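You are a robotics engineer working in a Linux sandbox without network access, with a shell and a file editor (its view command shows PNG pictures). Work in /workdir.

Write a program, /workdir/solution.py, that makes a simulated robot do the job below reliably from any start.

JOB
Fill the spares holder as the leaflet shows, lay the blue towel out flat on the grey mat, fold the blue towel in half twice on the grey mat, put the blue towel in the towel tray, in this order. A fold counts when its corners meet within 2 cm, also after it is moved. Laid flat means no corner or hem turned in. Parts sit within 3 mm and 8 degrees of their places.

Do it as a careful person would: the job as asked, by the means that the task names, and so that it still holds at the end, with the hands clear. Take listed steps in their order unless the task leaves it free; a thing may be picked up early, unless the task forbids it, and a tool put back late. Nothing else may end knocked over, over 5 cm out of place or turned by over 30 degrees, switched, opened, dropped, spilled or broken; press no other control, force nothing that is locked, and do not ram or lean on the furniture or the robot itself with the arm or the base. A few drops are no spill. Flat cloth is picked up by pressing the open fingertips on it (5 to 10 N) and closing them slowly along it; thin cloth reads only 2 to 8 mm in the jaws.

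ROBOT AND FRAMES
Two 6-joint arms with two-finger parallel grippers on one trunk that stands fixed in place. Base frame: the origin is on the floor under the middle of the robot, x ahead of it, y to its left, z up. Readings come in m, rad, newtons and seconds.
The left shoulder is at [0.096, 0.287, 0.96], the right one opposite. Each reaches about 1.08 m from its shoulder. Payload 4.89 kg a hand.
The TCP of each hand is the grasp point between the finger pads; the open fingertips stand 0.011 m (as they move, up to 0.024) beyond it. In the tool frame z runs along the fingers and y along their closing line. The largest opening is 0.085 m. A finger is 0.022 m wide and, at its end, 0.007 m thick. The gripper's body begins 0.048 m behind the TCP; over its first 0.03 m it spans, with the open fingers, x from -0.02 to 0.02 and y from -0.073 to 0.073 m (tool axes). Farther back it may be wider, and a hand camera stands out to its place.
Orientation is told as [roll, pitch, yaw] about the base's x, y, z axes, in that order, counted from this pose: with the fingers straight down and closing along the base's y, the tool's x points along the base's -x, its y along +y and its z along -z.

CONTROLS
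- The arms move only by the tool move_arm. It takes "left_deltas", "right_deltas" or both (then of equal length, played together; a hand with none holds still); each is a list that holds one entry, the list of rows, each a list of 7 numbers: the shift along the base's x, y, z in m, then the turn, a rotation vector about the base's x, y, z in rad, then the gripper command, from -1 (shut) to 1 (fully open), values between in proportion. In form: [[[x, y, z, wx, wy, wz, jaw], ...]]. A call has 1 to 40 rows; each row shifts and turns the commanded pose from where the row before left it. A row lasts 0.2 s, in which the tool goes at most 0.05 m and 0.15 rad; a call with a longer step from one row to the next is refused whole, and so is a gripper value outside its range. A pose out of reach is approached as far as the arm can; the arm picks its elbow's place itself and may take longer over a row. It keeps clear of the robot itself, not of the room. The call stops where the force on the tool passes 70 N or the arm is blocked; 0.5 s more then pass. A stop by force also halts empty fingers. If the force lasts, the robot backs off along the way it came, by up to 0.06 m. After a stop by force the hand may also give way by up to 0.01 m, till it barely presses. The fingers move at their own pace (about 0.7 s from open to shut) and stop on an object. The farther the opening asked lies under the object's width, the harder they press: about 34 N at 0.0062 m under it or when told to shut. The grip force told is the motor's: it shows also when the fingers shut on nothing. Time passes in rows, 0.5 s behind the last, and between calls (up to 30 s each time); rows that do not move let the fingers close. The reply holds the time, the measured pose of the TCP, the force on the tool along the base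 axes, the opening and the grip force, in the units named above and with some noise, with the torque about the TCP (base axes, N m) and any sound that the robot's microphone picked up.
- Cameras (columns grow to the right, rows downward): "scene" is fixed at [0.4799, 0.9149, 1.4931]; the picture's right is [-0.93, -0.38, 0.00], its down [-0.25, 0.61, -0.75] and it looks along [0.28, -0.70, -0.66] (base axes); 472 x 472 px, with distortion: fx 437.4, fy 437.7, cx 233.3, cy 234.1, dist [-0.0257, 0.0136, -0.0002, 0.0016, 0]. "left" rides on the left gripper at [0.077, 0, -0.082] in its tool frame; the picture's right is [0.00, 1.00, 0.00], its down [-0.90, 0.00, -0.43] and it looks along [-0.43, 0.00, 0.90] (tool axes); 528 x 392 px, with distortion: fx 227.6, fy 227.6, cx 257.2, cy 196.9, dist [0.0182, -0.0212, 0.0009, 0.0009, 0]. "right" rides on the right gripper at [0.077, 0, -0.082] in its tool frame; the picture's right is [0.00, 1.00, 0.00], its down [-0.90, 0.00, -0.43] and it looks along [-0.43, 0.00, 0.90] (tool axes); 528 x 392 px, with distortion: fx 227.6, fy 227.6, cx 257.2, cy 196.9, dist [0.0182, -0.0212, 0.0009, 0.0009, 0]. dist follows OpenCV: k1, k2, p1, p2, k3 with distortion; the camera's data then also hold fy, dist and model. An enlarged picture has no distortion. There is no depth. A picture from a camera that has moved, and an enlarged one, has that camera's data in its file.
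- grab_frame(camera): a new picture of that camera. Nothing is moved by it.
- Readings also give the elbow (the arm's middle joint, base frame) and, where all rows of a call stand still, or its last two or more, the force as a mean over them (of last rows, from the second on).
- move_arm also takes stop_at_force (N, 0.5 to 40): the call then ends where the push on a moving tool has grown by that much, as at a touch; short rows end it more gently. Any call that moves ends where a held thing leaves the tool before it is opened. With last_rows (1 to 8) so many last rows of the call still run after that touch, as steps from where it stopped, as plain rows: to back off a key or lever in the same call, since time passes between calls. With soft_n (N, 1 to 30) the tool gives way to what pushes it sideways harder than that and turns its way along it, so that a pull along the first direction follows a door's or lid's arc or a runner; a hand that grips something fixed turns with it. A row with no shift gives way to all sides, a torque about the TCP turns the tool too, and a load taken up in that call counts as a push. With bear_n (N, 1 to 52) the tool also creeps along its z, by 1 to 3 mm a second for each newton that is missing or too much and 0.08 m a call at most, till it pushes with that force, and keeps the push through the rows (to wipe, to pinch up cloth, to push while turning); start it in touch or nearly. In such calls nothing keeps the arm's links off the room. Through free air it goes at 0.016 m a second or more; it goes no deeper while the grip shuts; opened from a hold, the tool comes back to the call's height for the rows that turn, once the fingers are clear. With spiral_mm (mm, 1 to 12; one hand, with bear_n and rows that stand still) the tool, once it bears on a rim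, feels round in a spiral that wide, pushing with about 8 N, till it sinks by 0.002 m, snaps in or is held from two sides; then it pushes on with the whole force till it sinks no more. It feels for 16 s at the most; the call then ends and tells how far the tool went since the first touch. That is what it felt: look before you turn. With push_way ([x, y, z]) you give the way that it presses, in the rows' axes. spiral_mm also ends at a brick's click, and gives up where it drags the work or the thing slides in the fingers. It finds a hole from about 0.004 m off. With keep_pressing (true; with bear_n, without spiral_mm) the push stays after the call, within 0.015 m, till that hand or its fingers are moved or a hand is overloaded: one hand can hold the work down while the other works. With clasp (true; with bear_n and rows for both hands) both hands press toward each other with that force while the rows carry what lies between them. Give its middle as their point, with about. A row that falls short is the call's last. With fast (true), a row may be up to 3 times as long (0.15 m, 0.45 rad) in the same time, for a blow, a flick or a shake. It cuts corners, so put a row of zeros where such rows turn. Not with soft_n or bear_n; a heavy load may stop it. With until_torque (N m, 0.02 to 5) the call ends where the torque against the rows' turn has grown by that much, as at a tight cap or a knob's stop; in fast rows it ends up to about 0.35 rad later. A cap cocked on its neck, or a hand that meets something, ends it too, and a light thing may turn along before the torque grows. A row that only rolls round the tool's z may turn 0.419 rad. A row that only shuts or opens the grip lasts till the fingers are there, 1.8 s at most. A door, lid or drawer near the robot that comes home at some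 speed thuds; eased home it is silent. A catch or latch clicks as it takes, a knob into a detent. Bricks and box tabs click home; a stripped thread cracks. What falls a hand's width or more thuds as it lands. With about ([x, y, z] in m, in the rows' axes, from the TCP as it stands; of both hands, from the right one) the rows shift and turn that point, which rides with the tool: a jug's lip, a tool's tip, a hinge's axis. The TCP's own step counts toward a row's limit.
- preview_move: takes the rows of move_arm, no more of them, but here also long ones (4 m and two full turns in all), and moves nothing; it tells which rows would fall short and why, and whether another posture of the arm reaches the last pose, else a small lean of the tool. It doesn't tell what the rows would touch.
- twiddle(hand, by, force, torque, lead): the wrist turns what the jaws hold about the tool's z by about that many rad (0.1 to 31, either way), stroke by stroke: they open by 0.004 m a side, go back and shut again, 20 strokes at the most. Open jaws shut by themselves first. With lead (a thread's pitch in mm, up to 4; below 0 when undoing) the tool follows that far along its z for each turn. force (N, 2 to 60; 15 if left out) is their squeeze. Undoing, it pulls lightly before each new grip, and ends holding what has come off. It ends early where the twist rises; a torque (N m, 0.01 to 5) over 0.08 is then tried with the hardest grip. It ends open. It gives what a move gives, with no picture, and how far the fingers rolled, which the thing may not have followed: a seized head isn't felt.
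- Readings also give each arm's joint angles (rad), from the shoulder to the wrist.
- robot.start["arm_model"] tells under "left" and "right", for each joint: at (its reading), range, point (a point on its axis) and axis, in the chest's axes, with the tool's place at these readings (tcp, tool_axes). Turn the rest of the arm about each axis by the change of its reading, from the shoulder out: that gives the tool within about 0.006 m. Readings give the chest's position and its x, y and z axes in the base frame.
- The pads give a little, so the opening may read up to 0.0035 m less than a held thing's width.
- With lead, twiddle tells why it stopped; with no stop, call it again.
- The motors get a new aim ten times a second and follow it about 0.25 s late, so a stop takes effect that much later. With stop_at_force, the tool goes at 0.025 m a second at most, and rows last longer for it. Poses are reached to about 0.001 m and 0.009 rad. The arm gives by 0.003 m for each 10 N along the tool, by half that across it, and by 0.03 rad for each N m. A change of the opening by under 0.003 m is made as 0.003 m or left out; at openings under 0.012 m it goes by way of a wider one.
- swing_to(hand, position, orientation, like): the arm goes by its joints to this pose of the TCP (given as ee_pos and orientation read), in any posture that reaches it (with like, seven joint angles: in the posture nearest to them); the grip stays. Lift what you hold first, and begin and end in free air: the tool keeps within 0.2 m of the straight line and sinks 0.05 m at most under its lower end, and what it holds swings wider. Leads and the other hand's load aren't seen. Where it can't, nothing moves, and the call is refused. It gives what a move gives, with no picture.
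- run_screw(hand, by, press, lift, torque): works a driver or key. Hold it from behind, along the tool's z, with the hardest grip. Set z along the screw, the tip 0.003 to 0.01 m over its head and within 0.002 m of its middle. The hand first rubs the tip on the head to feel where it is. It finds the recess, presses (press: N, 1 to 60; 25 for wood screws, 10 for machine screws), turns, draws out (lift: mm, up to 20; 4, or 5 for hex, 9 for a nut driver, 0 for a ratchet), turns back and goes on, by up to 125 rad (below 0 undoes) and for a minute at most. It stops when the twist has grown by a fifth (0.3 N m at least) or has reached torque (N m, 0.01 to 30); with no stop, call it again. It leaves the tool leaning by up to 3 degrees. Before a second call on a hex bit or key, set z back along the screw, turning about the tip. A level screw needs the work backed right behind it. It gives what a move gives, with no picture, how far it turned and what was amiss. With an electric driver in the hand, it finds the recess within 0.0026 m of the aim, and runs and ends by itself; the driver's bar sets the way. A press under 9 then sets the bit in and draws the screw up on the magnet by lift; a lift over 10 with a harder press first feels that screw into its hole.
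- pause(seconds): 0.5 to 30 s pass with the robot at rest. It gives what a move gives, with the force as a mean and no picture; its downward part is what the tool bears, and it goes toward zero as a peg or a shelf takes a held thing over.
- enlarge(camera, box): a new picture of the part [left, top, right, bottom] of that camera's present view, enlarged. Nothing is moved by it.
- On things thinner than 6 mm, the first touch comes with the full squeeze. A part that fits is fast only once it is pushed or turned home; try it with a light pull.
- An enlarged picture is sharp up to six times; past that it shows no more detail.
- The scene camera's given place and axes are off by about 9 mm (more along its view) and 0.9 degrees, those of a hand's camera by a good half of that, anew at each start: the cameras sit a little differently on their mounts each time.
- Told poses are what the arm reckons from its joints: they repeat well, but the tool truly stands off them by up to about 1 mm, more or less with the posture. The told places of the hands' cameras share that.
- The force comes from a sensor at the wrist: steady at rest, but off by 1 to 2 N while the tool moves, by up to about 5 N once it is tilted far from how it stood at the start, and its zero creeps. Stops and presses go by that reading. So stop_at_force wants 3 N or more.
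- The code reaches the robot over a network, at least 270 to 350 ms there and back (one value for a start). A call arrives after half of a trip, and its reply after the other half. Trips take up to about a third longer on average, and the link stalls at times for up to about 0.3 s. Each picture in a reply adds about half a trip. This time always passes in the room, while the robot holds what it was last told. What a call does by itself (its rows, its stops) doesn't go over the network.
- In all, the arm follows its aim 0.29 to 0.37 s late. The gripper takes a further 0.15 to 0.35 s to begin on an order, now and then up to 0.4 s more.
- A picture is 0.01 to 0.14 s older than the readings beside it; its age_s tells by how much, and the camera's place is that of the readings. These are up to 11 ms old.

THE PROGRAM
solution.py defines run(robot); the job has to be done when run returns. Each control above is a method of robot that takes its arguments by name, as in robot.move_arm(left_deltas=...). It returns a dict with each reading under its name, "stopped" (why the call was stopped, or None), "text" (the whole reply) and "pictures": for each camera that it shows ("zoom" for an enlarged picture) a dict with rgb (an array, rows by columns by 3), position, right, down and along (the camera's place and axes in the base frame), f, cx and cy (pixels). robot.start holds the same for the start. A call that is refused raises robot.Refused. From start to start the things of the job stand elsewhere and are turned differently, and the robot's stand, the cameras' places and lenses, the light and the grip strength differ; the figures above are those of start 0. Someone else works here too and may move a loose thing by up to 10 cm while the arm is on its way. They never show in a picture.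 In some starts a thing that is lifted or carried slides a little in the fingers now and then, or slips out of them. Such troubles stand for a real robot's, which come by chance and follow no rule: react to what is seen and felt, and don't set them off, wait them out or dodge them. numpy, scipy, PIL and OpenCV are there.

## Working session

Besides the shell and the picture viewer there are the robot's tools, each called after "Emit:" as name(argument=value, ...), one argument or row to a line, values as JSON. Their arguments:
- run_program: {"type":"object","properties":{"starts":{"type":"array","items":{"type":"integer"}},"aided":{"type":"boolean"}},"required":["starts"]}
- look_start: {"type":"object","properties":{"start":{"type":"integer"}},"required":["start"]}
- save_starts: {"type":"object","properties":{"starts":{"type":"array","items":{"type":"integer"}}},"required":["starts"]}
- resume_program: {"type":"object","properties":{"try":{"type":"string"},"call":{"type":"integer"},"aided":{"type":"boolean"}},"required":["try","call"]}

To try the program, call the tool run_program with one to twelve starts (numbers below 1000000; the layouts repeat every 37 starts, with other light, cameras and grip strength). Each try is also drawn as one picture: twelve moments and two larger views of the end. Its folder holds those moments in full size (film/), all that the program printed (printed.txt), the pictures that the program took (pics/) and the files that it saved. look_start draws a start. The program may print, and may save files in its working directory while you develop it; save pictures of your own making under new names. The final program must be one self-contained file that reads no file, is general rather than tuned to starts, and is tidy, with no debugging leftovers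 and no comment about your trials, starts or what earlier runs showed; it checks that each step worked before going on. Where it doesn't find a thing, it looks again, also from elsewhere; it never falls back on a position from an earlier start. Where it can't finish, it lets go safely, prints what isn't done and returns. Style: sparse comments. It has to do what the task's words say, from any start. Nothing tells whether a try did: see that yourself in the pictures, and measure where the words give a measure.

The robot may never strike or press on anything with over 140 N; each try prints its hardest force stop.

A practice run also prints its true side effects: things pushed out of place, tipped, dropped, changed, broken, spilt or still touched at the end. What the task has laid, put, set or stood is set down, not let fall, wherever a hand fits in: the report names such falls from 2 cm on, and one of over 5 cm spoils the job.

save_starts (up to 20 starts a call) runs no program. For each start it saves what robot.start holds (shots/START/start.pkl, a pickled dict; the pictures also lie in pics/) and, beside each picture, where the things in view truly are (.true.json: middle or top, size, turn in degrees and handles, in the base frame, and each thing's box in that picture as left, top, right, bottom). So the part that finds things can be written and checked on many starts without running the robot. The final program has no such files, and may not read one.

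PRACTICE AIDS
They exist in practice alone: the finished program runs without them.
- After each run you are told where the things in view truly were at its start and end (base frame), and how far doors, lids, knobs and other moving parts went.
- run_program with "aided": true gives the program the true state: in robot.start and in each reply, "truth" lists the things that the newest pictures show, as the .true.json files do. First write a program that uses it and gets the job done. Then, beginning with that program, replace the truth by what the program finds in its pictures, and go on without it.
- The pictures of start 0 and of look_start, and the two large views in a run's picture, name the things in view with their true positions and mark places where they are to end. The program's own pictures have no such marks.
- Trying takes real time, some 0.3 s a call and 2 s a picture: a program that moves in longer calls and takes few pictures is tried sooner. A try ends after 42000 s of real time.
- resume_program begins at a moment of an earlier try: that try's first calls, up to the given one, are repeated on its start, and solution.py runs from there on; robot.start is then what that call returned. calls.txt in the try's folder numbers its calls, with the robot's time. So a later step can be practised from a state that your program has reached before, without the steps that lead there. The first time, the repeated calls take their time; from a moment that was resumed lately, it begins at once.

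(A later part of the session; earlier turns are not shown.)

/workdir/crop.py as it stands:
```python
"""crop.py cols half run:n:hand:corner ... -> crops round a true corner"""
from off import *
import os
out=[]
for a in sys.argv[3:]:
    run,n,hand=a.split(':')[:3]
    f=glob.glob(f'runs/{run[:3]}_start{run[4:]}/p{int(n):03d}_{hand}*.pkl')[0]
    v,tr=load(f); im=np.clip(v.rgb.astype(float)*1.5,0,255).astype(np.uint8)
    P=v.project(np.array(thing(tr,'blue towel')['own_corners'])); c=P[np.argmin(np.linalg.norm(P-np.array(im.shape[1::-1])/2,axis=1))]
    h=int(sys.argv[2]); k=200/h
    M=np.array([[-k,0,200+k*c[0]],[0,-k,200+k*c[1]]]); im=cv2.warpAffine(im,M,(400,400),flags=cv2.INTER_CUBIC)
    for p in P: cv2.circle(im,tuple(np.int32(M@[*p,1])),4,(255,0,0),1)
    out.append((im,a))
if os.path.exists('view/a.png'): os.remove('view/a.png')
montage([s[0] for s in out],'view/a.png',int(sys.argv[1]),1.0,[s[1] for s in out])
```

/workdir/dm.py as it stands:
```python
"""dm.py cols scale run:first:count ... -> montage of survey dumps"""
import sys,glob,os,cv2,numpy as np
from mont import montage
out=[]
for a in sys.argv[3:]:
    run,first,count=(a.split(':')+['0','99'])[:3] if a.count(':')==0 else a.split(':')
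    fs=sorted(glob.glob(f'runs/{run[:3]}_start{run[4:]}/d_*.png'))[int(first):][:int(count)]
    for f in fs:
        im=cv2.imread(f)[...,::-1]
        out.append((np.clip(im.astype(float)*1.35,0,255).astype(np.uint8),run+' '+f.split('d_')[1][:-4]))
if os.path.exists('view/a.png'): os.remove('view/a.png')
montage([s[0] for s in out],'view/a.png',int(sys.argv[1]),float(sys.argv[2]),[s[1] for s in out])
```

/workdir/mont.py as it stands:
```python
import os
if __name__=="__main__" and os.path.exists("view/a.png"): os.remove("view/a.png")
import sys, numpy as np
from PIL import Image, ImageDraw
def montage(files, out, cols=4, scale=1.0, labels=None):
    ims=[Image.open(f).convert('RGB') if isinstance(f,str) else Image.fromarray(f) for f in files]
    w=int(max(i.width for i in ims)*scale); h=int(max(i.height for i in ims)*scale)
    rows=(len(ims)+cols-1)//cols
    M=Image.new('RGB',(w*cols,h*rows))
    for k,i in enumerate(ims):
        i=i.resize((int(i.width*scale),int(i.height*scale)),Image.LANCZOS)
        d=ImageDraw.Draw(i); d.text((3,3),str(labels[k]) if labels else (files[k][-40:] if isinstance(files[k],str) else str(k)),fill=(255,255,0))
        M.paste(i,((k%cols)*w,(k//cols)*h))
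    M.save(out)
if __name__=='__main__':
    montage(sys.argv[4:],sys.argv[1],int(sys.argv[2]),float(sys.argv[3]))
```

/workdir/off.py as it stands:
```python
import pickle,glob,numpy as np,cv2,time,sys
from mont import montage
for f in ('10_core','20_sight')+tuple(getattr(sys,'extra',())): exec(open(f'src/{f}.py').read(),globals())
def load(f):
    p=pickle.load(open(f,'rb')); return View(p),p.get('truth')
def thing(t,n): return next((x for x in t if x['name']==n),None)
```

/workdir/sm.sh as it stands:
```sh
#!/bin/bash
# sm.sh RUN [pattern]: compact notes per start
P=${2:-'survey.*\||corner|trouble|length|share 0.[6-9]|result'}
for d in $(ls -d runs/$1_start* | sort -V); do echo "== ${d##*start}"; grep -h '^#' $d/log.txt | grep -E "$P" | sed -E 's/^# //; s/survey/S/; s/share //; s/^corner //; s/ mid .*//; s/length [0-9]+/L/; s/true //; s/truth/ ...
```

Emit:
run_program(
  starts=[1,2,3,4,5,6,7,16,17,18,20,21],
  aided=true,
)

```text
start 1: the program ran to its end; ended at 716 s after 312 calls; force stops 0; side effects: none; picture: runs/026_start1/film.png
truly, at the start (base frame, m): wide torch cup middle [0.852, 0.4, 0.764], turned 67.0 degrees; wide torch cup middle [0.722, 0.393, 0.764], turned 57.0 degrees; gas lens middle [0.736, 0.456, 0.762], turned 146.0 degrees; gas lens middle [0.787, 0.414, 0.762], turned -144.0 degrees; gas lens middle [0.733, 0.592, 0.762], turned -129.0 degrees; small torch cup middle [0.798, 0.487, 0.763], turned -155.0 degrees; small torch cup middle [0.705, 0.335, 0.763], turned -107.0 degrees; small torch cup middle [0.808, 0.338, 0.763], turned -169.0 degrees; torch back cap middle [0.764, 0.343, 0.761], turned 23.0 degrees; torch back cap middle [0.684, 0.545, 0.761], turned 102.0 degrees; blue towel middle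 [0.762, -0.237, 0.755], its own corners [[0.732, -0.249, 0.741], [0.699, -0.292, 0.762], [0.716, -0.276, 0.753], [0.849, -0.139, 0.741]], 28% lying open; grey mat top [0.871, 0.1, 0.744], turned -90.0 degrees; towel tray top [1.021, -0.245, 0.744], turned -90.0 degrees
truly, at the end (base frame, m): wide torch cup middle [0.945, 0.522, 0.769], turned 76.0 degrees; wide torch cup middle [0.946, 0.475, 0.769], turned 113.0 degrees; gas lens middle [0.945, 0.346, 0.767], turned 61.0 degrees; gas lens middle [0.946, 0.429, 0.767], turned -139.0 degrees; gas lens middle [0.946, 0.387, 0.767], turned -138.0 degrees; small torch cup middle [0.897, 0.478, 0.769], turned -156.0 degrees; small torch cup middle [0.898, 0.523, 0.769], turned -92.0 degrees; small torch cup middle [0.897, 0.434, 0.769], turned -162.0 degrees; torch back cap middle [0.897, 0.389, 0.766], turned 28.0 degrees; torch back cap middle [0.897, 0.345, 0.766], turned 85.0 degrees; blue towel middle [0.761, 0.081, 0.749], its own corners [[0.725, -0.01, 0.748], [0.731, 0.219, 0.759], [0.711, 0.204, 0.747], [0.74, -0.065, 0.745]], 47% lying open; grey mat top [0.871, 0.1, 0.744], turned -90.0 degrees; towel tray top [1.021, -0.245, 0.744], turned -90.0 degrees
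holder: the gas lens slipped from the fingers
towel: the right hand can't reach the towel
the towel is not laid flat

start 2: the program ran to its end; ended at 692 s after 284 calls; force stops 0; side effects: none; picture: runs/026_start2/film.png
truly, at the start (base frame, m): wide torch cup middle [0.691, 0.378, 0.764], turned 5.0 degrees; wide torch cup middle [0.74, 0.31, 0.764], turned 121.0 degrees; gas lens middle [0.687, 0.176, 0.762], turned -89.0 degrees; gas lens middle [0.745, 0.41, 0.762], turned 42.0 degrees; gas lens middle [0.811, 0.25, 0.762], turned -147.0 degrees; small torch cup middle [0.686, 0.48, 0.763], turned 91.0 degrees; small torch cup middle [0.704, 0.261, 0.763], turned 88.0 degrees; small torch cup middle [0.786, 0.367, 0.763], turned -111.0 degrees; torch back cap middle [0.65, 0.194, 0.761], turned -32.0 degrees; torch back cap middle [0.757, 0.25, 0.761], turned -45.0 degrees; blue towel middle [0.702, -0.398, 0.757], its own corners [[0.681, -0.404, 0.741], [0.647, -0.457, 0.762], [0.685, -0.388, 0.776], [0.777, -0.312, 0.741]], 26% lying open; grey mat top [0.821, -0.05, 0.744], turned -90.0 degrees; towel tray top [0.973, -0.377, 0.744], turned -89.0 degrees; towel tray middle [0.973, -0.377, 0.755], turned -89.0 degrees
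truly, at the end (base frame, m): wide torch cup middle [0.895, 0.324, 0.769], turned -46.0 degrees; wide torch cup middle [0.896, 0.372, 0.769], turned 123.0 degrees; gas lens middle [0.896, 0.196, 0.767], turned -61.0 degrees; gas lens middle [0.895, 0.28, 0.767], turned 52.0 degrees; gas lens middle [0.895, 0.237, 0.767], turned -123.0 degrees; small torch cup middle [0.848, 0.329, 0.769], turned 79.0 degrees; small torch cup middle [0.847, 0.372, 0.769], turned 99.0 degrees; small torch cup middle [0.848, 0.284, 0.769], turned -105.0 degrees; torch back cap middle [0.848, 0.196, 0.766], turned -26.0 degrees; torch back cap middle [0.848, 0.24, 0.766], turned -44.0 degrees; blue towel middle [0.783, -0.037, 0.75], its own corners [[0.737, 0.062, 0.745], [0.883, 0.117, 0.745], [0.914, -0.169, 0.748], [0.691, -0.162, 0.745]], 76% lying open; grey mat top [0.821, -0.05, 0.744], turned -90.0 degrees; towel tray top [0.973, -0.377, 0.744], turned -89.0 degrees
towel: the hands would get in each other's way
the towel is not laid flat

start 3: the program ran to its end; ended at 679 s after 292 calls; force stops 0; side effects: none; picture: runs/026_start3/film.png
truly, at the start (base frame, m): wide torch cup middle [0.662, 0.274, 0.764], turned -68.0 degrees; wide torch cup middle [0.731, 0.523, 0.764], turned 66.0 degrees; gas lens middle [0.725, 0.305, 0.762], turned 122.0 degrees; gas lens middle [0.61, 0.211, 0.762], turned -109.0 degrees; gas lens middle [0.658, 0.331, 0.762], turned 57.0 degrees; small torch cup middle [0.649, 0.453, 0.763], turned 165.0 degrees; small torch cup middle [0.769, 0.317, 0.763], turned -27.0 degrees; small torch cup middle [0.716, 0.444, 0.763], turned -19.0 degrees; torch back cap middle [0.707, 0.401, 0.761], turned -24.0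 degrees; torch back cap middle [0.749, 0.372, 0.761], turned 107.0 degrees; blue towel middle [0.718, -0.394, 0.757], its own corners [[0.696, -0.399, 0.741], [0.7, -0.478, 0.745], [0.681, -0.431, 0.778], [0.807, -0.306, 0.741]], 28% lying open; grey mat top [0.821, 0.0, 0.744], turned -90.0 degrees; towel tray top [0.971, -0.345, 0.744], turned -90.0 degrees
truly, at the end (base frame, m): wide torch cup middle [0.894, 0.374, 0.769], turned -107.0 degrees; wide torch cup middle [0.894, 0.422, 0.769], turned 57.0 degrees; gas lens middle [0.895, 0.246, 0.767], turned 129.0 degrees; gas lens middle [0.895, 0.287, 0.767], turned -99.0 degrees; gas lens middle [0.895, 0.33, 0.767], turned 59.0 degrees; small torch cup middle [0.847, 0.378, 0.769], turned 159.0 degrees; small torch cup middle [0.848, 0.423, 0.769], turned -18.0 degrees; small torch cup middle [0.847, 0.334, 0.769], turned -17.0 degrees; torch back cap middle [0.848, 0.246, 0.766], turned -34.0 degrees; torch back cap middle [0.847, 0.289, 0.766], turned 101.0 degrees; blue towel middle [0.79, 0.024, 0.764], its own corners [[0.798, 0.046, 0.745], [0.885, 0.143, 0.745], [0.751, -0.067, 0.745], [0.688, -0.045, 0.769]], 25% lying open; grey mat top [0.821, 0.0, 0.744], turned -90.0 degrees; towel tray top [0.971, -0.345, 0.744], turned -90.0 degrees
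towel: stopped in row 6 (left hand): the held thing left the tool; the commanded pose is now the measured one
towel: the hands would get in each other's way
the towel is not laid flat

start 4: the program ran to its end; ended at 612 s after 264 calls; force stops 0; side effects: none; picture: runs/026_start4/film.png
truly, at the start (base frame, m): wide torch cup middle [0.666, 0.243, 0.764], turned 11.0 degrees; wide torch cup middle [0.87, 0.546, 0.764], turned 82.0 degrees; gas lens middle [0.678, 0.339, 0.762], turned -170.0 degrees; gas lens middle [0.681, 0.422, 0.762], turned -151.0 degrees; gas lens middle [0.725, 0.438, 0.762], turned 9.0 degrees; small torch cup middle [0.653, 0.298, 0.763], turned 95.0 degrees; small torch cup middle [0.714, 0.496, 0.763], turned 55.0 degrees; small torch cup middle [0.658, 0.498, 0.763], turned -164.0 degrees; torch back cap middle [0.777, 0.415, 0.761], turned -69.0 degrees; torch back cap middle [0.811, 0.258, 0.761], turned 119.0 degrees; blue towel middle [0.748, -0.35, 0.76], its own corners [[0.714, -0.356, 0.741], [0.72, -0.44, 0.763], [0.685, -0.37, 0.773], [0.824, -0.25, 0.741]], 24% lying open; grey mat top [0.821, 0.0, 0.744], turned -90.0 degrees
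truly, at the end (base frame, m): wide torch cup middle [0.896, 0.422, 0.769], turned 29.0 degrees; wide torch cup middle [0.896, 0.375, 0.769], turned 20.0 degrees; gas lens middle [0.895, 0.245, 0.767], turned 176.0 degrees; gas lens middle [0.896, 0.33, 0.767], turned -157.0 degrees; gas lens middle [0.895, 0.287, 0.767], turned -1.0 degrees; small torch cup middle [0.848, 0.422, 0.769], turned 106.0 degrees; small torch cup middle [0.848, 0.379, 0.769], turned 47.0 degrees; small torch cup middle [0.848, 0.334, 0.769], turned -177.0 degrees; torch back cap middle [0.847, 0.289, 0.766], turned -77.0 degrees; torch back cap middle [0.848, 0.246, 0.766], turned 119.0 degrees; blue towel middle [0.973, -0.381, 0.754], its own corners [[0.93, -0.299, 0.746], [0.948, -0.302, 0.75], [0.941, -0.323, 0.752], [0.959, -0.298, 0.748]], 22% lying open; grey mat top [0.821, 0.0, 0.744], turned -90.0 degrees; towel tray top [0.971, -0.345, 0.744], turned -90.0 degrees; towel tray middle [0.971, -0.345, 0.755], turned -90.0 degrees

start 5: the program ran to its end; ended at 880 s after 365 calls; force stops 0; side effects: none; picture: runs/026_start5/film.png
truly, at the start (base frame, m): wide torch cup middle [0.688, 0.378, 0.764], turned -140.0 degrees; wide torch cup middle [0.77, 0.372, 0.764], turned -141.0 degrees; gas lens middle [0.695, 0.294, 0.762], turned -126.0 degrees; gas lens middle [0.76, 0.29, 0.762], turned 47.0 degrees; gas lens middle [0.643, 0.293, 0.762], turned -179.0 degrees; small torch cup middle [0.713, 0.425, 0.763], turned -87.0 degrees; small torch cup middle [0.88, 0.569, 0.763], turned -69.0 degrees; small torch cup middle [0.681, 0.492, 0.763], turned 134.0 degrees; torch back cap middle [0.73, 0.52, 0.761], turned 12.0 degrees; torch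 back cap middle [0.774, 0.54, 0.761], turned 45.0 degrees; blue towel middle [0.727, -0.348, 0.756], its own corners [[0.704, -0.353, 0.741], [0.71, -0.423, 0.752], [0.696, -0.379, 0.766], [0.826, -0.274, 0.741]], 29% lying open; grey mat top [0.821, 0.05, 0.744], turned -90.0 degrees; towel tray top [0.971, -0.295, 0.744], turned -90.0 degrees
truly, at the end (base frame, m): wide torch cup middle [0.896, 0.425, 0.769], turned -76.0 degrees; wide torch cup middle [0.896, 0.473, 0.769], turned -133.0 degrees; gas lens middle [0.896, 0.337, 0.767], turned -121.0 degrees; gas lens middle [0.896, 0.295, 0.767], turned 58.0 degrees; gas lens middle [0.894, 0.38, 0.767], turned -167.0 degrees; small torch cup middle [0.847, 0.384, 0.769], turned -88.0 degrees; small torch cup middle [0.848, 0.472, 0.769], turned -79.0 degrees; small torch cup middle [0.847, 0.428, 0.769], turned 128.0 degrees; torch back cap middle [0.847, 0.339, 0.766], turned -1.0 degrees; torch back cap middle [0.847, 0.296, 0.766], turned 26.0 degrees; blue towel middle [0.966, -0.281, 0.749], its own corners [[0.916, -0.195, 0.747], [0.895, -0.228, 0.754], [0.902, -0.204, 0.755], [0.903, -0.204, 0.752]], 26% lying open; grey mat top [0.821, 0.05, 0.744], turned -90.0 degrees; towel tray top [0.971, -0.295, 0.744], turned -90.0 degrees; towel tray middle [0.971, -0.295, 0.755], turned -90.0 degrees

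start 6: the program ran to its end; ended at 663 s after 286 calls; force stops 0; side effects: none; picture: runs/026_start6/film.png
truly, at the start (base frame, m): wide torch cup middle [0.788, 0.308, 0.764], turned 91.0 degrees; wide torch cup middle [0.718, 0.379, 0.764], turned -155.0 degrees; gas lens middle [0.709, 0.324, 0.762], turned -46.0 degrees; gas lens middle [0.745, 0.456, 0.762], turned 60.0 degrees; gas lens middle [0.653, 0.358, 0.762], turned -138.0 degrees; small torch cup middle [0.661, 0.484, 0.763], turned 116.0 degrees; small torch cup middle [0.91, 0.536, 0.763], turned -67.0 degrees; small torch cup middle [0.744, 0.508, 0.763], turned -62.0 degrees; torch back cap middle [0.765, 0.417, 0.761], turned 82.0 degrees; torch back cap middle [0.828, 0.262, 0.761], turned -165.0 degrees; blue towel middle [0.714, -0.3, 0.757], its own corners [[0.696, -0.297, 0.741], [0.65, -0.346, 0.762], [0.658, -0.325, 0.76], [0.816, -0.24, 0.741]], 24% lying open; grey mat top [0.821, 0.05, 0.744], turned -90.0 degrees; towel tray top [0.971, -0.295, 0.744], turned -90.0 degrees
truly, at the end (base frame, m): wide torch cup middle [0.896, 0.473, 0.769], turned 103.0 degrees; wide torch cup middle [0.895, 0.424, 0.769], turned -91.0 degrees; gas lens middle [0.895, 0.38, 0.767], turned -41.0 degrees; gas lens middle [0.895, 0.337, 0.767], turned 75.0 degrees; gas lens middle [0.895, 0.296, 0.767], turned -141.0 degrees; small torch cup middle [0.848, 0.384, 0.769], turned 108.0 degrees; small torch cup middle [0.847, 0.472, 0.769], turned -70.0 degrees; small torch cup middle [0.847, 0.428, 0.769], turned -69.0 degrees; torch back cap middle [0.848, 0.339, 0.766], turned 77.0 degrees; torch back cap middle [0.847, 0.295, 0.766], turned -162.0 degrees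; blue towel middle [0.752, 0.08, 0.752], its own corners [[0.658, -0.049, 0.757], [0.842, -0.064, 0.747], [0.884, 0.223, 0.754], [0.745, 0.172, 0.745]], 70% lying open; grey mat top [0.821, 0.05, 0.744], turned -90.0 degrees; towel tray top [0.971, -0.295, 0.744], turned -90.0 degrees
towel: the hands would get in each other's way
the towel is not laid flat

start 7: the program ran to its end; ended at 813 s after 355 calls; force stops 0; side effects: none; picture: runs/026_start7/film.png
truly, at the start (base frame, m): wide torch cup middle [0.728, 0.294, 0.764], turned -89.0 degrees; wide torch cup middle [0.806, 0.317, 0.764], turned 99.0 degrees; gas lens middle [0.72, 0.523, 0.762], turned 103.0 degrees; gas lens middle [0.751, 0.427, 0.762], turned 38.0 degrees; gas lens middle [0.669, 0.302, 0.762], turned -34.0 degrees; small torch cup middle [0.951, 0.441, 0.763], turned 65.0 degrees; small torch cup middle [0.791, 0.407, 0.763], turned 179.0 degrees; small torch cup middle [0.675, 0.231, 0.763], turned -108.0 degrees; torch back cap middle [0.7, 0.479, 0.761], turned 96.0 degrees; torch back cap middle [0.729, 0.368, 0.761], turned 124.0 degrees; blue towel middle [0.71, -0.327, 0.757], its own corners [[0.69, -0.336, 0.741], [0.649, -0.386, 0.767], [0.698, -0.313, 0.778], [0.795, -0.24, 0.741]], 27% lying open; grey mat top [0.821, 0.0, 0.744], turned -90.0 degrees; towel tray top [0.971, -0.345, 0.744], turned -90.0 degrees
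truly, at the end (base frame, m): wide torch cup middle [0.894, 0.422, 0.769], turned -77.0 degrees; wide torch cup middle [0.894, 0.375, 0.769], turned 54.0 degrees; gas lens middle [0.896, 0.329, 0.767], turned 95.0 degrees; gas lens middle [0.896, 0.287, 0.767], turned 36.0 degrees; gas lens middle [0.895, 0.246, 0.767], turned -22.0 degrees; small torch cup middle [0.848, 0.334, 0.769], turned 56.0 degrees; small torch cup middle [0.848, 0.423, 0.769], turned -180.0 degrees; small torch cup middle [0.848, 0.379, 0.769], turned -93.0 degrees; torch back cap middle [0.848, 0.29, 0.766], turned 82.0 degrees; torch back cap middle [0.848, 0.246, 0.766], turned 117.0 degrees; blue towel middle [0.942, -0.327, 0.75], its own corners [[0.922, -0.256, 0.756], [0.887, -0.252, 0.747], [0.87, -0.234, 0.757], [0.904, -0.24, 0.767]], 28% lying open; grey mat top [0.821, 0.0, 0.744], turned -90.0 degrees; towel tray top [0.971, -0.345, 0.744], turned -90.0 degrees; towel tray middle [0.971, -0.345, 0.755], turned -90.0 degrees

start 16: the program ran to its end; ended at 727 s after 314 calls; force stops 0; side effects: none; picture: runs/026_start16/film.png
truly, at the start (base frame, m): wide torch cup middle [0.781, 0.445, 0.764], turned 85.0 degrees; wide torch cup middle [0.684, 0.306, 0.764], turned -172.0 degrees; gas lens middle [0.778, 0.565, 0.762], turned -39.0 degrees; gas lens middle [0.756, 0.318, 0.762], turned -107.0 degrees; gas lens middle [0.727, 0.424, 0.762], turned 158.0 degrees; small torch cup middle [0.683, 0.577, 0.763], turned -47.0 degrees; small torch cup middle [0.728, 0.547, 0.763], turned 83.0 degrees; small torch cup middle [0.716, 0.47, 0.763], turned -118.0 degrees; torch back cap middle [0.662, 0.393, 0.761], turned -68.0 degrees; torch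 back cap middle [0.8, 0.28, 0.761], turned 42.0 degrees; blue towel middle [0.72, -0.303, 0.758], its own corners [[0.692, -0.312, 0.741], [0.662, -0.36, 0.76], [0.663, -0.338, 0.76], [0.816, -0.223, 0.741]], 25% lying open; grey mat top [0.821, 0.05, 0.744], turned -90.0 degrees; towel tray top [0.973, -0.299, 0.744], turned -90.0 degrees
truly, at the end (base frame, m): wide torch cup middle [0.896, 0.473, 0.769], turned 87.0 degrees; wide torch cup middle [0.894, 0.424, 0.769], turned -100.0 degrees; gas lens middle [0.896, 0.379, 0.767], turned -49.0 degrees; gas lens middle [0.896, 0.295, 0.767], turned -101.0 degrees; gas lens middle [0.896, 0.337, 0.767], turned 154.0 degrees; small torch cup middle [0.847, 0.428, 0.769], turned -59.0 degrees; small torch cup middle [0.846, 0.472, 0.769], turned 78.0 degrees; small torch cup middle [0.848, 0.385, 0.769], turned -124.0 degrees; torch back cap middle [0.847, 0.295, 0.766], turned -74.0 degrees; torch back cap middle [0.848, 0.34, 0.766], turned 48.0 degrees; blue towel middle [0.977, -0.292, 0.749], its own corners [[0.916, -0.216, 0.745], [0.906, -0.219, 0.751], [0.903, -0.22, 0.755], [0.9, -0.242, 0.751]], 26% lying open; grey mat top [0.821, 0.05, 0.744], turned -90.0 degrees; towel tray top [0.973, -0.299, 0.744], turned -90.0 degrees; towel tray middle [0.973, -0.299, 0.755], turned -90.0 degrees

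start 17: the program ran to its end; ended at 872 s after 383 calls; force stops 0; side effects: none; picture: runs/026_start17/film.png
truly, at the start (base frame, m): wide torch cup middle [0.688, 0.443, 0.764], turned 124.0 degrees; wide torch cup middle [0.783, 0.268, 0.764], turned 78.0 degrees; gas lens middle [0.834, 0.564, 0.762], turned -132.0 degrees; gas lens middle [0.761, 0.474, 0.762], turned -177.0 degrees; gas lens middle [0.724, 0.327, 0.762], turned -40.0 degrees; small torch cup middle [0.722, 0.56, 0.763], turned 130.0 degrees; small torch cup middle [0.665, 0.297, 0.763], turned -129.0 degrees; small torch cup middle [0.639, 0.443, 0.763], turned -148.0 degrees; torch back cap middle [0.639, 0.347, 0.761], turned -104.0 degrees; torch back cap middle [0.673, 0.395, 0.761], turned 0.0 degrees; blue towel middle [0.747, -0.308, 0.756], its own corners [[0.726, -0.312, 0.741], [0.7, -0.376, 0.767], [0.698, -0.328, 0.767], [0.833, -0.218, 0.741]], 27% lying open; grey mat top [0.821, 0.05, 0.744], turned -90.0 degrees; towel tray top [0.971, -0.295, 0.744], turned -90.0 degrees
truly, at the end (base frame, m): wide torch cup middle [0.895, 0.424, 0.769], turned -177.0 degrees; wide torch cup middle [0.896, 0.473, 0.769], turned 95.0 degrees; gas lens middle [0.895, 0.38, 0.767], turned -140.0 degrees; gas lens middle [0.895, 0.295, 0.767], turned 171.0 degrees; gas lens middle [0.896, 0.337, 0.767], turned -33.0 degrees; small torch cup middle [0.848, 0.473, 0.769], turned 124.0 degrees; small torch cup middle [0.847, 0.429, 0.769], turned -117.0 degrees; small torch cup middle [0.848, 0.384, 0.769], turned -151.0 degrees; torch back cap middle [0.848, 0.339, 0.766], turned -103.0 degrees; torch back cap middle [0.847, 0.295, 0.766], turned -6.0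 degrees; blue towel middle [0.98, -0.301, 0.749], its own corners [[0.946, -0.23, 0.753], [0.939, -0.225, 0.745], [0.905, -0.216, 0.745], [0.92, -0.223, 0.754]], 28% lying open; grey mat top [0.821, 0.05, 0.744], turned -90.0 degrees; towel tray top [0.971, -0.295, 0.744], turned -90.0 degrees; towel tray middle [0.971, -0.295, 0.755], turned -90.0 degrees
towel: the towel slipped from the left hand
towel: the towel slipped from the left hand

start 18: the program ran to its end; ended at 632 s after 284 calls; force stops 0; side effects: none; picture: runs/026_start18/film.png
truly, at the start (base frame, m): wide torch cup middle [0.674, 0.485, 0.764], turned -145.0 degrees; wide torch cup middle [0.606, 0.321, 0.764], turned 147.0 degrees; gas lens middle [0.686, 0.344, 0.762], turned 23.0 degrees; gas lens middle [0.777, 0.201, 0.762], turned -25.0 degrees; gas lens middle [0.656, 0.191, 0.762], turned -104.0 degrees; small torch cup middle [0.753, 0.288, 0.763], turned 136.0 degrees; small torch cup middle [0.703, 0.407, 0.763], turned 109.0 degrees; small torch cup middle [0.808, 0.278, 0.763], turned -111.0 degrees; torch back cap middle [0.699, 0.297, 0.761], turned -118.0 degrees; torch back cap middle [0.718, 0.191, 0.761], turned 96.0 degrees; blue towel middle [0.716, -0.389, 0.756], its own corners [[0.699, -0.394, 0.741], [0.661, -0.448, 0.758], [0.662, -0.453, 0.757], [0.831, -0.321, 0.741]], 29% lying open; grey mat top [0.821, -0.05, 0.744], turned -90.0 degrees; towel tray top [0.973, -0.394, 0.744], turned -90.0 degrees
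truly, at the end (base frame, m): wide torch cup middle [0.896, 0.373, 0.769], turned -153.0 degrees; wide torch cup middle [0.895, 0.324, 0.769], turned 95.0 degrees; gas lens middle [0.895, 0.195, 0.767], turned 31.0 degrees; gas lens middle [0.896, 0.237, 0.767], turned -8.0 degrees; gas lens middle [0.896, 0.28, 0.767], turned -79.0 degrees; small torch cup middle [0.847, 0.328, 0.769], turned 140.0 degrees; small torch cup middle [0.847, 0.372, 0.769], turned 107.0 degrees; small torch cup middle [0.848, 0.284, 0.769], turned -100.0 degrees; torch back cap middle [0.847, 0.195, 0.766], turned -122.0 degrees; torch back cap middle [0.847, 0.239, 0.766], turned 111.0 degrees; blue towel middle [0.784, -0.036, 0.753], its own corners [[0.862, 0.094, 0.745], [0.711, 0.082, 0.745], [0.669, -0.115, 0.761], [0.875, -0.175, 0.745]], 67% lying open; grey mat top [0.821, -0.05, 0.744], turned -90.0 degrees; towel tray top [0.973, -0.394, 0.744], turned -90.0 degrees
towel: the towel slipped from the left hand
towel: the hands would get in each other's way
the towel is not laid flat

start 20: the program ran to its end; ended at 621 s after 266 calls; force stops 0; side effects: none; picture: runs/026_start20/film.png
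truly, at the start (base frame, m): wide torch cup middle [0.638, 0.366, 0.764], turned 152.0 degrees; wide torch cup middle [0.703, 0.414, 0.764], turned -145.0 degrees; gas lens middle [0.704, 0.285, 0.762], turned 129.0 degrees; gas lens middle [0.777, 0.282, 0.762], turned -64.0 degrees; gas lens middle [0.677, 0.468, 0.762], turned 13.0 degrees; small torch cup middle [0.736, 0.325, 0.763], turned -91.0 degrees; small torch cup middle [0.785, 0.361, 0.763], turned -48.0 degrees; small torch cup middle [0.754, 0.491, 0.763], turned 143.0 degrees; torch back cap middle [0.705, 0.359, 0.761], turned 96.0 degrees; torch back cap middle [0.759, 0.552, 0.761], turned -43.0 degrees; blue towel middle [0.743, -0.352, 0.759], its own corners [[0.726, -0.353, 0.741], [0.707, -0.419, 0.766], [0.794, -0.369, 0.798], [0.827, -0.269, 0.741]], 28% lying open; grey mat top [0.821, 0.0, 0.744], turned -90.0 degrees; towel tray top [0.971, -0.345, 0.744], turned -90.0 degrees
truly, at the end (base frame, m): wide torch cup middle [0.895, 0.374, 0.769], turned 105.0 degrees; wide torch cup middle [0.895, 0.422, 0.769], turned -144.0 degrees; gas lens middle [0.896, 0.245, 0.767], turned 150.0 degrees; gas lens middle [0.896, 0.287, 0.767], turned -55.0 degrees; gas lens middle [0.896, 0.329, 0.767], turned 8.0 degrees; small torch cup middle [0.848, 0.335, 0.769], turned -88.0 degrees; small torch cup middle [0.847, 0.378, 0.769], turned -45.0 degrees; small torch cup middle [0.848, 0.422, 0.769], turned 138.0 degrees; torch back cap middle [0.848, 0.289, 0.766], turned 92.0 degrees; torch back cap middle [0.847, 0.246, 0.766], turned -66.0 degrees; blue towel middle [0.976, -0.358, 0.749], its own corners [[0.903, -0.278, 0.745], [0.898, -0.276, 0.745], [0.941, -0.282, 0.75], [0.932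, -0.306, 0.745]], 28% lying open; grey mat top [0.821, 0.0, 0.744], turned -90.0 degrees; towel tray top [0.971, -0.345, 0.744], turned -90.0 degrees; towel tray middle [0.971, -0.345, 0.755], turned -90.0 degrees

start 21: the program ran to its end; ended at 773 s after 349 calls; force stops 0; side effects: none; picture: runs/026_start21/film.png
truly, at the start (base frame, m): wide torch cup middle [0.748, 0.244, 0.764], turned 128.0 degrees; wide torch cup middle [0.799, 0.507, 0.764], turned 34.0 degrees; gas lens middle [0.79, 0.398, 0.762], turned -19.0 degrees; gas lens middle [0.877, 0.536, 0.762], turned -142.0 degrees; gas lens middle [0.735, 0.381, 0.762], turned 97.0 degrees; small torch cup middle [0.812, 0.242, 0.763], turned -137.0 degrees; small torch cup middle [0.75, 0.422, 0.763], turned 81.0 degrees; small torch cup middle [0.834, 0.438, 0.763], turned 99.0 degrees; torch back cap middle [0.752, 0.309, 0.761], turned 174.0 degrees; torch back cap middle [0.69, 0.282, 0.761], turned 100.0 degrees; blue towel middle [0.748, -0.36, 0.758], its own corners [[0.73, -0.368, 0.741], [0.701, -0.421, 0.761], [0.704, -0.413, 0.761], [0.822, -0.277, 0.741]], 24% lying open; grey mat top [0.871, 0.0, 0.744], turned -90.0 degrees; towel tray top [1.021, -0.345, 0.744], turned -90.0 degrees
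truly, at the end (base frame, m): wide torch cup middle [0.946, 0.375, 0.769], turned 92.0 degrees; wide torch cup middle [0.946, 0.423, 0.769], turned 28.0 degrees; gas lens middle [0.946, 0.288, 0.767], turned -11.0 degrees; gas lens middle [0.946, 0.329, 0.767], turned -153.0 degrees; gas lens middle [0.946, 0.245, 0.767], turned 63.0 degrees; small torch cup middle [0.896, 0.422, 0.769], turned -123.0 degrees; small torch cup middle [0.897, 0.378, 0.769], turned 79.0 degrees; small torch cup middle [0.898, 0.334, 0.769], turned 92.0 degrees; torch back cap middle [0.897, 0.29, 0.766], turned 176.0 degrees; torch back cap middle [0.898, 0.246, 0.766], turned 102.0 degrees; blue towel middle [1.034, -0.382, 0.752], its own corners [[0.985, -0.289, 0.745], [0.988, -0.286, 0.76], [1.026, -0.294, 0.752], [0.985, -0.322, 0.745]], 26% lying open; grey mat top [0.871, 0.0, 0.744], turned -90.0 degrees; towel tray top [1.021, -0.345, 0.744], turned -90.0 degrees; towel tray middle [1.021, -0.345, 0.755], turned -90.0 degrees
```

```bash
cd /workdir && ./sm.sh 026 'survey.*\||trouble|length|share 0.[6-9]|result|better|lean' | cut -c1-170
```

```text
== 1
trouble 53 the gas lens slipped from the fingers
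L 0.3376; 
S 223 0.833 t 0.8 | -15/25 z13 | 8/12 z5 | 10/8 z1 | 28/68 z1 [246 251 274 298] skew -50
S 244 0.922 t 0.91 | 18/28 z1 | 5/5 z7 | 6/5 z1 | 9/50 z6 [251 311 278 285] skew 8
L 0.3512; 
S 276 0.641 t 0.6
S 294 0.906 t 0.87 | -8/13 z11 | 13/17 z3 | 12/10 z1 | 3/20 z1 [261 291 266 292] skew -10
trouble 306 the r hand can't reach the towel
trouble end the towel is not laid flat
== 2
L 0.3355; 
S 169 0.696 t 0.66
S 187 0.873 t 0.85 | -5/7 z12 | 10/13 z1 | 14/25 z1 | 19/32 z1 [252 262 270 314] skew 0
S 209 0.947 t 0.93 | 9/17 z1 | 4/1 z1 | 5/5 z1 | 5/25 z1 [247 316 274 303] skew 7
better 209 l
trouble 216 the hands would get in each other's way
L 0.3049; 
S 248 0.619 t 0.62
L 0.3588; 
S 268 0.633 t 0.59
S 284 0.764 t 0.76
trouble end the towel is not laid flat
== 3
L 0.367; 
S 170 0.655 t 0.61
S 190 0.932 t 0.92 | 7/27 z1 | 4/2 z3 | 2/2 z1 | 4/19 z1 [227 287 281 308] skew -11
S 212 0.924 t 0.91 | 11/20 z1 | 3/2 z2 | 4/2 z1 | -2/40 z1 [215 304 280 313] skew 17
L 0.3587; 
trouble 251 stopped in row 6 (l hand): the held thing left the tool; the commanded pose is now the measured one
L 0.3354; 
trouble 285 the hands would get in each other's way
trouble end the towel is not laid flat
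== 4
L 0.3403; 
S 169 0.690 t 0.65
S 183 0.903 t 0.88 | -2/5 z6 | 7/10 z3 | -9/36 z1 | -4/20 z1 [258 310 259 249] skew -12
S 203 1.006 t 0.98 | 2/4 z2 | 5/3 z2 | 6/5 z1 | 9/8 z1 [279 311 277 313] skew -5
result fold1 218 gaps [16, 32, 261, 273, 276, 287] [[-2, 0, 5], [-2, 2, 1], [-3, -13, 5], [28, -11, 1]]
lean 0.62
result fold2 249 gaps [11, 17, 19, 22, 32, 33] [[-3, 2, 1], [7, 4, 6], [6, -13, 8], [28, 11, 2]]
result tray 264 gaps [12, 19, 22, 27, 29, 31] [[-40, 45, 2], [-22, 42, 6], [-29, 21, 8], [-11, 46, 4]]
== 5
L 0.3495; 
S 186 0.916 t 0.9 | 2/7 z9 | 2/9 z9 | 24/26 z1 | 29/45 z1 [261 292 256 321] skew 16
S 205 0.905 t 0.89 | -2/29 z1 | 2/1 z1 | 7/5 z5 | -11/9 z1 [205 312 273 300] skew -0
L 0.33; L 0.3394; 
S 283 0.843 t 0.83 | 5/11 z12 | 15/16 z1 | 5/20 z5 | 2/3 z6 [270 293 259 273] skew -4
S 304 0.958 t 0.95 | -0/1 z7 | 6/5 z1 | 3/2 z9 | 6/10 z1 [268 302 274 308] skew 9
result fold1 319 gaps [17, 28, 257, 270, 274, 287] [[17, -12, 22], [-2, -16, 5], [-2, 1, 1], [-2, -1, 4]]
lean 0.62
result fold2 350 gaps [6, 17, 19, 22, 22, 37] [[14, 8, 1], [-6, -22, 9], [-3, 0, 6], [0, -2, 1]]
result tray 365 gaps [3, 17, 18, 25, 25, 40] [[-52, 99, 3], [-73, 66, 10], [-66, 90, 11], [-65, 90, 8]]
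== 6
L 0.3366; 
S 188 0.938 t 0.93 | 5/1 z1 | 14/36 z1 | 31/35 z1 | 8/22 z2 [269 287 280 306] skew 6
S 209 0.954 t 0.95 | 5/1 z1 | 5/4 z1 | 12/14 z9 | -2/17 z3 [237 315 281 306] skew 22
better 209 l
trouble 221 the hands would get in each other's way
L 0.2961; L 0.3415; 
S 272 0.617 t 0.59
S 286 0.702 t 0.7
trouble end the towel is not laid flat
== 7
L 0.3662; 
S 189 0.943 t 0.93 | 3/4 z6 | 10/11 z8 | 7/5 z1 | 7/5 z1 [269 286 281 303] skew -2
S 210 0.968 t 0.97 | -2/4 z7 | 5/2 z4 | 6/6 z1 | 2/12 z1 [252 311 280 308] skew 4
better 210 l
S 233 0.744 t 0.76
S 253 0.988 t 0.98 | 3/3 z3 | 5/4 z1 | 2/1 z1 | 14/31 z1 [307 273 315 273] skew 6
better 253 l
S 274 0.803 t 0.83 | 3/5 z2 | 3/3 z1 | 7/92 z-121 | 13/24 z-3 [295 273 344 123] skew -59
S 294 0.970 t 0.97 | 14/8 z1 | 4/2 z1 | 6/5 z1 | 0/3 z4 [262 309 277 309] skew 5
result fold1 309 gaps [24, 28, 255, 262, 271, 280] [[21, 5, 15], [20, 16, 5], [-2, -1, 2], [-1, -3, 10]]
lean 0.38
result fold2 340 gaps [21, 31, 34, 36, 36, 48] [[41, 6, 21], [23, -23, 10], [-2, 1, 1], [20, 9, 22]]
result tray 355 gaps [26, 27, 29, 36, 36, 56] [[-44, 96, 12], [-79, 100, 3], [-96, 118, 13], [-62, 112, 23]]
== 16
L 0.3574; 
S 190 0.970 t 0.95 | -1/6 z11 | 13/23 z1 | 1/3 z1 | 8/14 z1 [264 304 279 300] skew 21
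S 212 0.968 t 0.95 | 6/3 z1 | 5/4 z1 | 2/3 z1 | 10/30 z1 [275 317 276 283] skew 14
better 212 l
S 233 0.746 t 0.75
S 253 1.004 t 0.99 | 4/1 z1 | 4/1 z1 | -0/3 z3 | 4/4 z3 [318 275 311 265] skew -9
result fold1 268 gaps [9, 23, 305, 313, 314, 322] [[20, -10, 3], [-2, -2, 1], [-2, 2, 1], [-2, -6, 6]]
lean 0.62
result fold2 299 gaps [10, 16, 18, 20, 29, 36] [[25, 2, 1], [5, -3, 1], [-3, -1, 6], [-6, -16, 5]]
result tray 314 gaps [5, 12, 17, 23, 24, 31] [[-54, 80, 1], [-64, 77, 7], [-67, 76, 11], [-70, 54, 7]]
== 17
L 0.3522; 
trouble 178 the towel slipped from the l hand
L 0.3688; 
trouble 233 the towel slipped from the l hand
L 0.3233; L 0.3544; 
S 286 0.666 t 0.63
S 301 0.920 t 0.91 | 14/8 z1 | -3/11 z6 | 3/2 z2 | 4/2 z1 [274 272 267 303] skew 26
S 322 0.981 t 0.98 | 21/21 z1 | 3/1 z1 | 3/3 z1 | 5/1 z1 [264 309 275 315] skew -14
result fold1 337 gaps [20, 28, 263, 270, 274, 283] [[12, 11, 3], [23, 6, 5], [-3, -3, 3], [-2, -2, 9]]
lean 0.62
result fold2 368 gaps [8, 18, 34, 36, 50, 52] [[47, 11, 6], [50, 5, 1], [-2, 2, 1], [15, 1, 8]]
result tray 383 gaps [12, 19, 21, 27, 35, 44] [[-24, 66, 9], [-31, 71, 1], [-65, 80, 1], [-50, 73, 10]]
== 18
L 0.3409; 
trouble 177 the towel slipped from the l hand
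S 183 0.689 t 0.68
S 205 0.927 t 0.91 | -1/11 z6 | 4/1 z3 | 7/4 z1 | 13/26 z10 [249 288 278 311] skew -23
better 205 r
trouble 218 the hands would get in each other's way
L 0.3345; L 0.3457; 
S 269 0.657 t 0.62
S 284 0.652 t 0.67
trouble end the towel is not laid flat
== 20
L 0.3513; 
S 185 0.954 t 0.95 | -2/3 z8 | -2/5 z1 | 38/31 z1 | 4/1 z1 [275 280 280 313] skew 35
S 205 0.999 t 0.99 | 3/2 z1 | 4/2 z1 | 9/8 z8 | 4/3 z1 [277 312 277 310] skew 5
result fold1 220 gaps [27, 32, 268, 273, 277, 279] [[-2, -3, 1], [-1, 2, 1], [26, -1, 4], [28, 5, 10]]
lean 0.62
result fold2 251 gaps [5, 30, 42, 47, 51, 56] [[3, 0, 1], [-2, 2, 1], [45, 5, 4], [47, -25, 1]]
result tray 266 gaps [5, 26, 39, 40, 44, 45] [[-67, 68, 1], [-72, 70, 1], [-29, 64, 6], [-38, 40, 1]]
== 21
S 148 0.751 t 0.74
L 0.3762; 
S 186 0.903 t 0.89 | 17/31 z1 | 12/13 z2 | -1/4 z1 | 7/20 z1 [264 289 274 287] skew -2
S 205 0.946 t 0.93 | 26/48 z1 | 6/6 z6 | 3/0 z1 | 2/5 z1 [264 303 277 312] skew 26
better 205 r
S 226 0.739 t 0.75
S 246 0.955 t 0.95 | 7/5 z1 | 10/10 z1 | 8/5 z6 | 12/14 z1 [293 269 316 273] skew 22
better 246 l
S 268 0.762 t 0.78
S 288 0.983 t 0.98 | 6/3 z1 | 4/4 z6 | 3/6 z11 | -2/3 z1 [258 313 275 306] skew 12
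result fold1 303 gaps [23, 30, 252, 267, 273, 288] [[-1, -2, 5], [-2, -4, 13], [23, 11, 6], [-3, 19, 13]]
lean 0.62
result fold2 334 gaps [15, 28, 36, 42, 45, 46] [[-3, -12, 1], [-4, -4, 14], [32, 16, 4], [20, -28, 1]]
result tray 349 gaps [16, 33, 39, 40, 42, 50] [[-33, 49, 1], [-30, 52, 16], [8, 44, 8], [-33, 16, 1]]
```

```bash
cd /workdir
python3 dm.py 6 0.5 026_7:2:7 026_16:2:5 026_21:3:7 026_20:2:3
```

```text
(no output)
```

View /workdir/view/a.png

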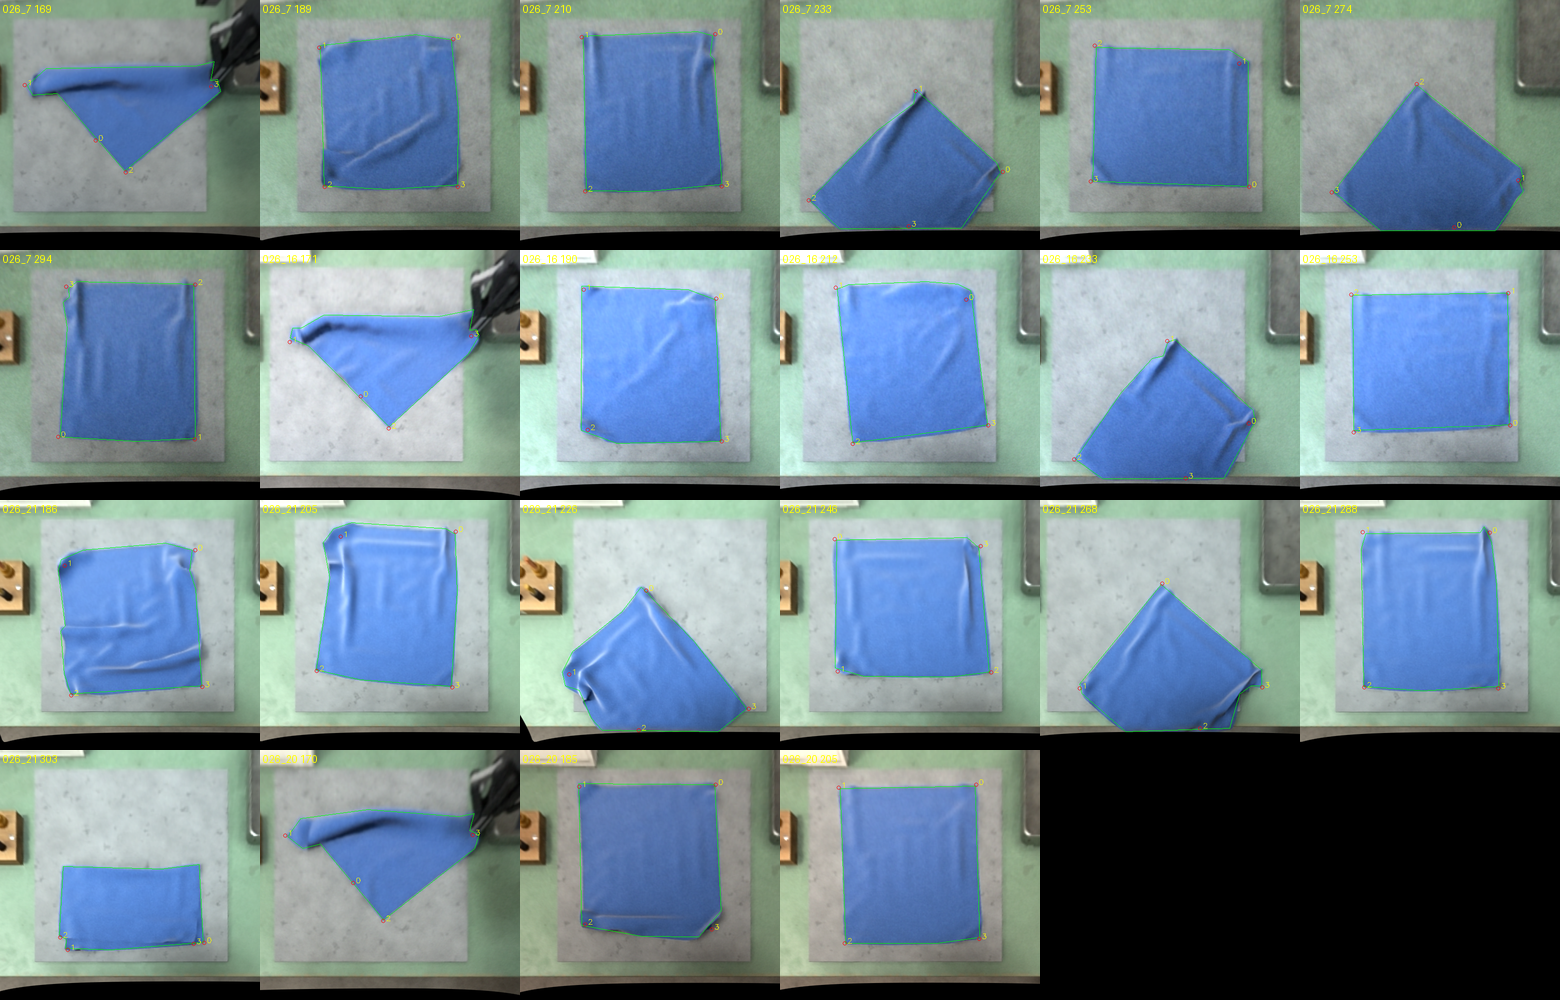

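```bash
cd /workdir && python3 crop.py 4 150 026_7:212:left 026_7:213:right 026_7:235:left 026_7:236:right 026_7:255:left 026_7:256:right 026_6:211:left 026_6:212:right 026_21:248:left 026_21:249:right 026_16:235:left 026_16:236:right; grep -E "^(19[0-9]|20[0-9]|# (grip|span|tip) (19|20))" runs/026_start7/log.txt | cut -c1-220
```

```text
190 move_arm wall 733 t 446.1 | l [0.9479, 0.1395, 0.8813] F [-0.5, -0.4, 0.3] w 0.07 | r [0.9556, -0.1127, 0.8803] F [0.6, 0.3, 1.8] w 0.07 
191 enlarge wall 734 towel [[0.972, -0.121, 0.745], [0.955, 0.147, 0.75], [0.676, 0.136, 0.752], [0.676, -0.13, 0.745]] open 0.93 top 0.763
# tip 191 left [0.9577 0.1452] [-0.5833  0.    ] true [-3.  2.]
192 enlarge wall 734 towel [[0.972, -0.121, 0.745], [0.955, 0.147, 0.75], [0.676, 0.136, 0.752], [0.676, -0.13, 0.745]] open 0.93 top 0.763
# tip 192 right [ 0.9715 -0.1198] [ 2.2 -2.3] true [ 1. -1.]
193 move_arm wall 739 t 449.8 | l [0.9425, 0.1171, 0.7715] F [-0.3, -0.3, 0.8] w 0.036 | r [0.9525, -0.0942, 0.7707] F [0.2, 0.1, 1.1] w 0.036 
194 move_arm wall 745 t 451.8 | l [0.9433, 0.1173, 0.769] F [-1.0, -0.2, 5.6] w 0.0364 | r [0.9524, -0.0943, 0.7694] F [-0.1, 1.2, 6.6] w 0.036 {'bear_n': 6}
195 move_arm wall 755 t 454.4 | l [0.9447, 0.1021, 0.7703] F [0.4, 1.5, 7.4] w 0.0046 | r [0.9528, -0.0799, 0.7702] F [0.6, -3.2, 5.9] w 0.0028 {'bear_n': 6}
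196 move_arm wall 761 t 455.8 | l [0.9441, 0.1013, 0.7838] F [-0.4, -0.4, 0.2] w 0.0028 | r [0.9521, -0.078, 0.7847] F [0.5, -0.6, 1.1] w 0.0024 
# grip 196 0.036 [('left', 0.0028, 0.12), ('right', 0.0024, 0.2)]
197 move_arm wall 772 t 458.7 | l [0.7196, 0.0704, 1.1171] F [-0.1, 0.2, -0.1] w 0.0028 | r [0.7197, -0.0904, 1.1174] F [0.7, -0.4, 0.8] w 0.0024 
198 move_arm wall 777 t 460.3 | l [0.7196, 0.0703, 1.1175] F [-0.5, 0.1, -0.3] w 0.0028 | r [0.7198, -0.091, 1.1181] F [0.1, 0.5, 0.4] w 0.0024 
199 move_arm wall 783 t 461.9 | l [0.7198, 0.0741, 1.1174] F [-0.3, -0.3, 0.0] w 0.0028 | r [0.72, -0.0944, 1.118] F [1.0, -0.2, 0.8] w 0.0024 
200 move_arm wall 791 t 463.4 | l [0.7197, 0.0783, 1.1173] F [-0.4, 0.0, 0.1] w 0.0028 | r [0.72, -0.0987, 1.1177] F [1.0, -0.5, 0.5] w 0.0024 
201 move_arm wall 797 t 465.0 | l [0.7198, 0.0816, 1.1183] F [-0.3, -0.5, 0.0] w 0.0028 | r [0.7199, -0.1021, 1.1177] F [0.0, 0.2, 1.2] w 0.0024 
202 move_arm wall 803 t 466.5 | l [0.7196, 0.0859, 1.1182] F [-0.5, -0.7, 0.0] w 0.0028 | r [0.72, -0.1063, 1.1175] F [-0.2, 0.0, 0.5] w 0.0024 
203 move_arm wall 808 t 468.1 | l [0.7195, 0.09, 1.1179] F [-0.6, -1.5, -0.3] w 0.0032 | r [0.72, -0.1104, 1.1176] F [-0.2, 1.4, 1.2] w 0.0028 
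# span 203 0.2016
204 move_arm wall 838 t 476.2 | l [0.9585, 0.0919, 0.7889] F [-0.9, -1.6, 0.5] w 0.0028 | r [0.9588, -0.1119, 0.7894] F [1.3, 1.1, 1.1] w 0.0028 
205 move_arm wall 844 t 477.8 | l [0.9576, 0.0823, 0.7739] F [-0.5, 0.6, 2.8] w 0.0028 | r [0.9583, -0.1034, 0.7729] F [0.5, -0.1, 1.2] w 0.0024 
206 move_arm wall 852 t 479.6 | l [0.9576, 0.082, 0.7725] F [-0.8, 0.6, 2.9] w 0.0028 | r [0.9591, -0.1028, 0.7712] F [0.1, -0.7, 1.9] w 0.0024 {'bear_n': 4}
207 move_arm wall 860 t 482.1 | l [0.9587, 0.1084, 0.7692] F [-1.6, -3.2, 4.3] w 0.0395 | r [0.9597, -0.1301, 0.7683] F [0.0, 1.8, 3.1] w 0.0395 {'bear_n': 4}
208 move_arm wall 864 t 483.9 | l [0.9586, 0.1097, 0.8497] F [-0.3, -0.6, 0.0] w 0.0392 | r [0.9599, -0.1305, 0.8499] F [0.4, -0.1, 1.9] w 0.0392 
209 move_arm wall 867 t 487.9 | l [0.581, 0.3604, 1.0399] F [-0.3, 0.0, 0.0] w 0.0392 | r [0.6836, -0.1012, 1.0842] F [0.3, 0.6, 1.8] w 0.0851 
```

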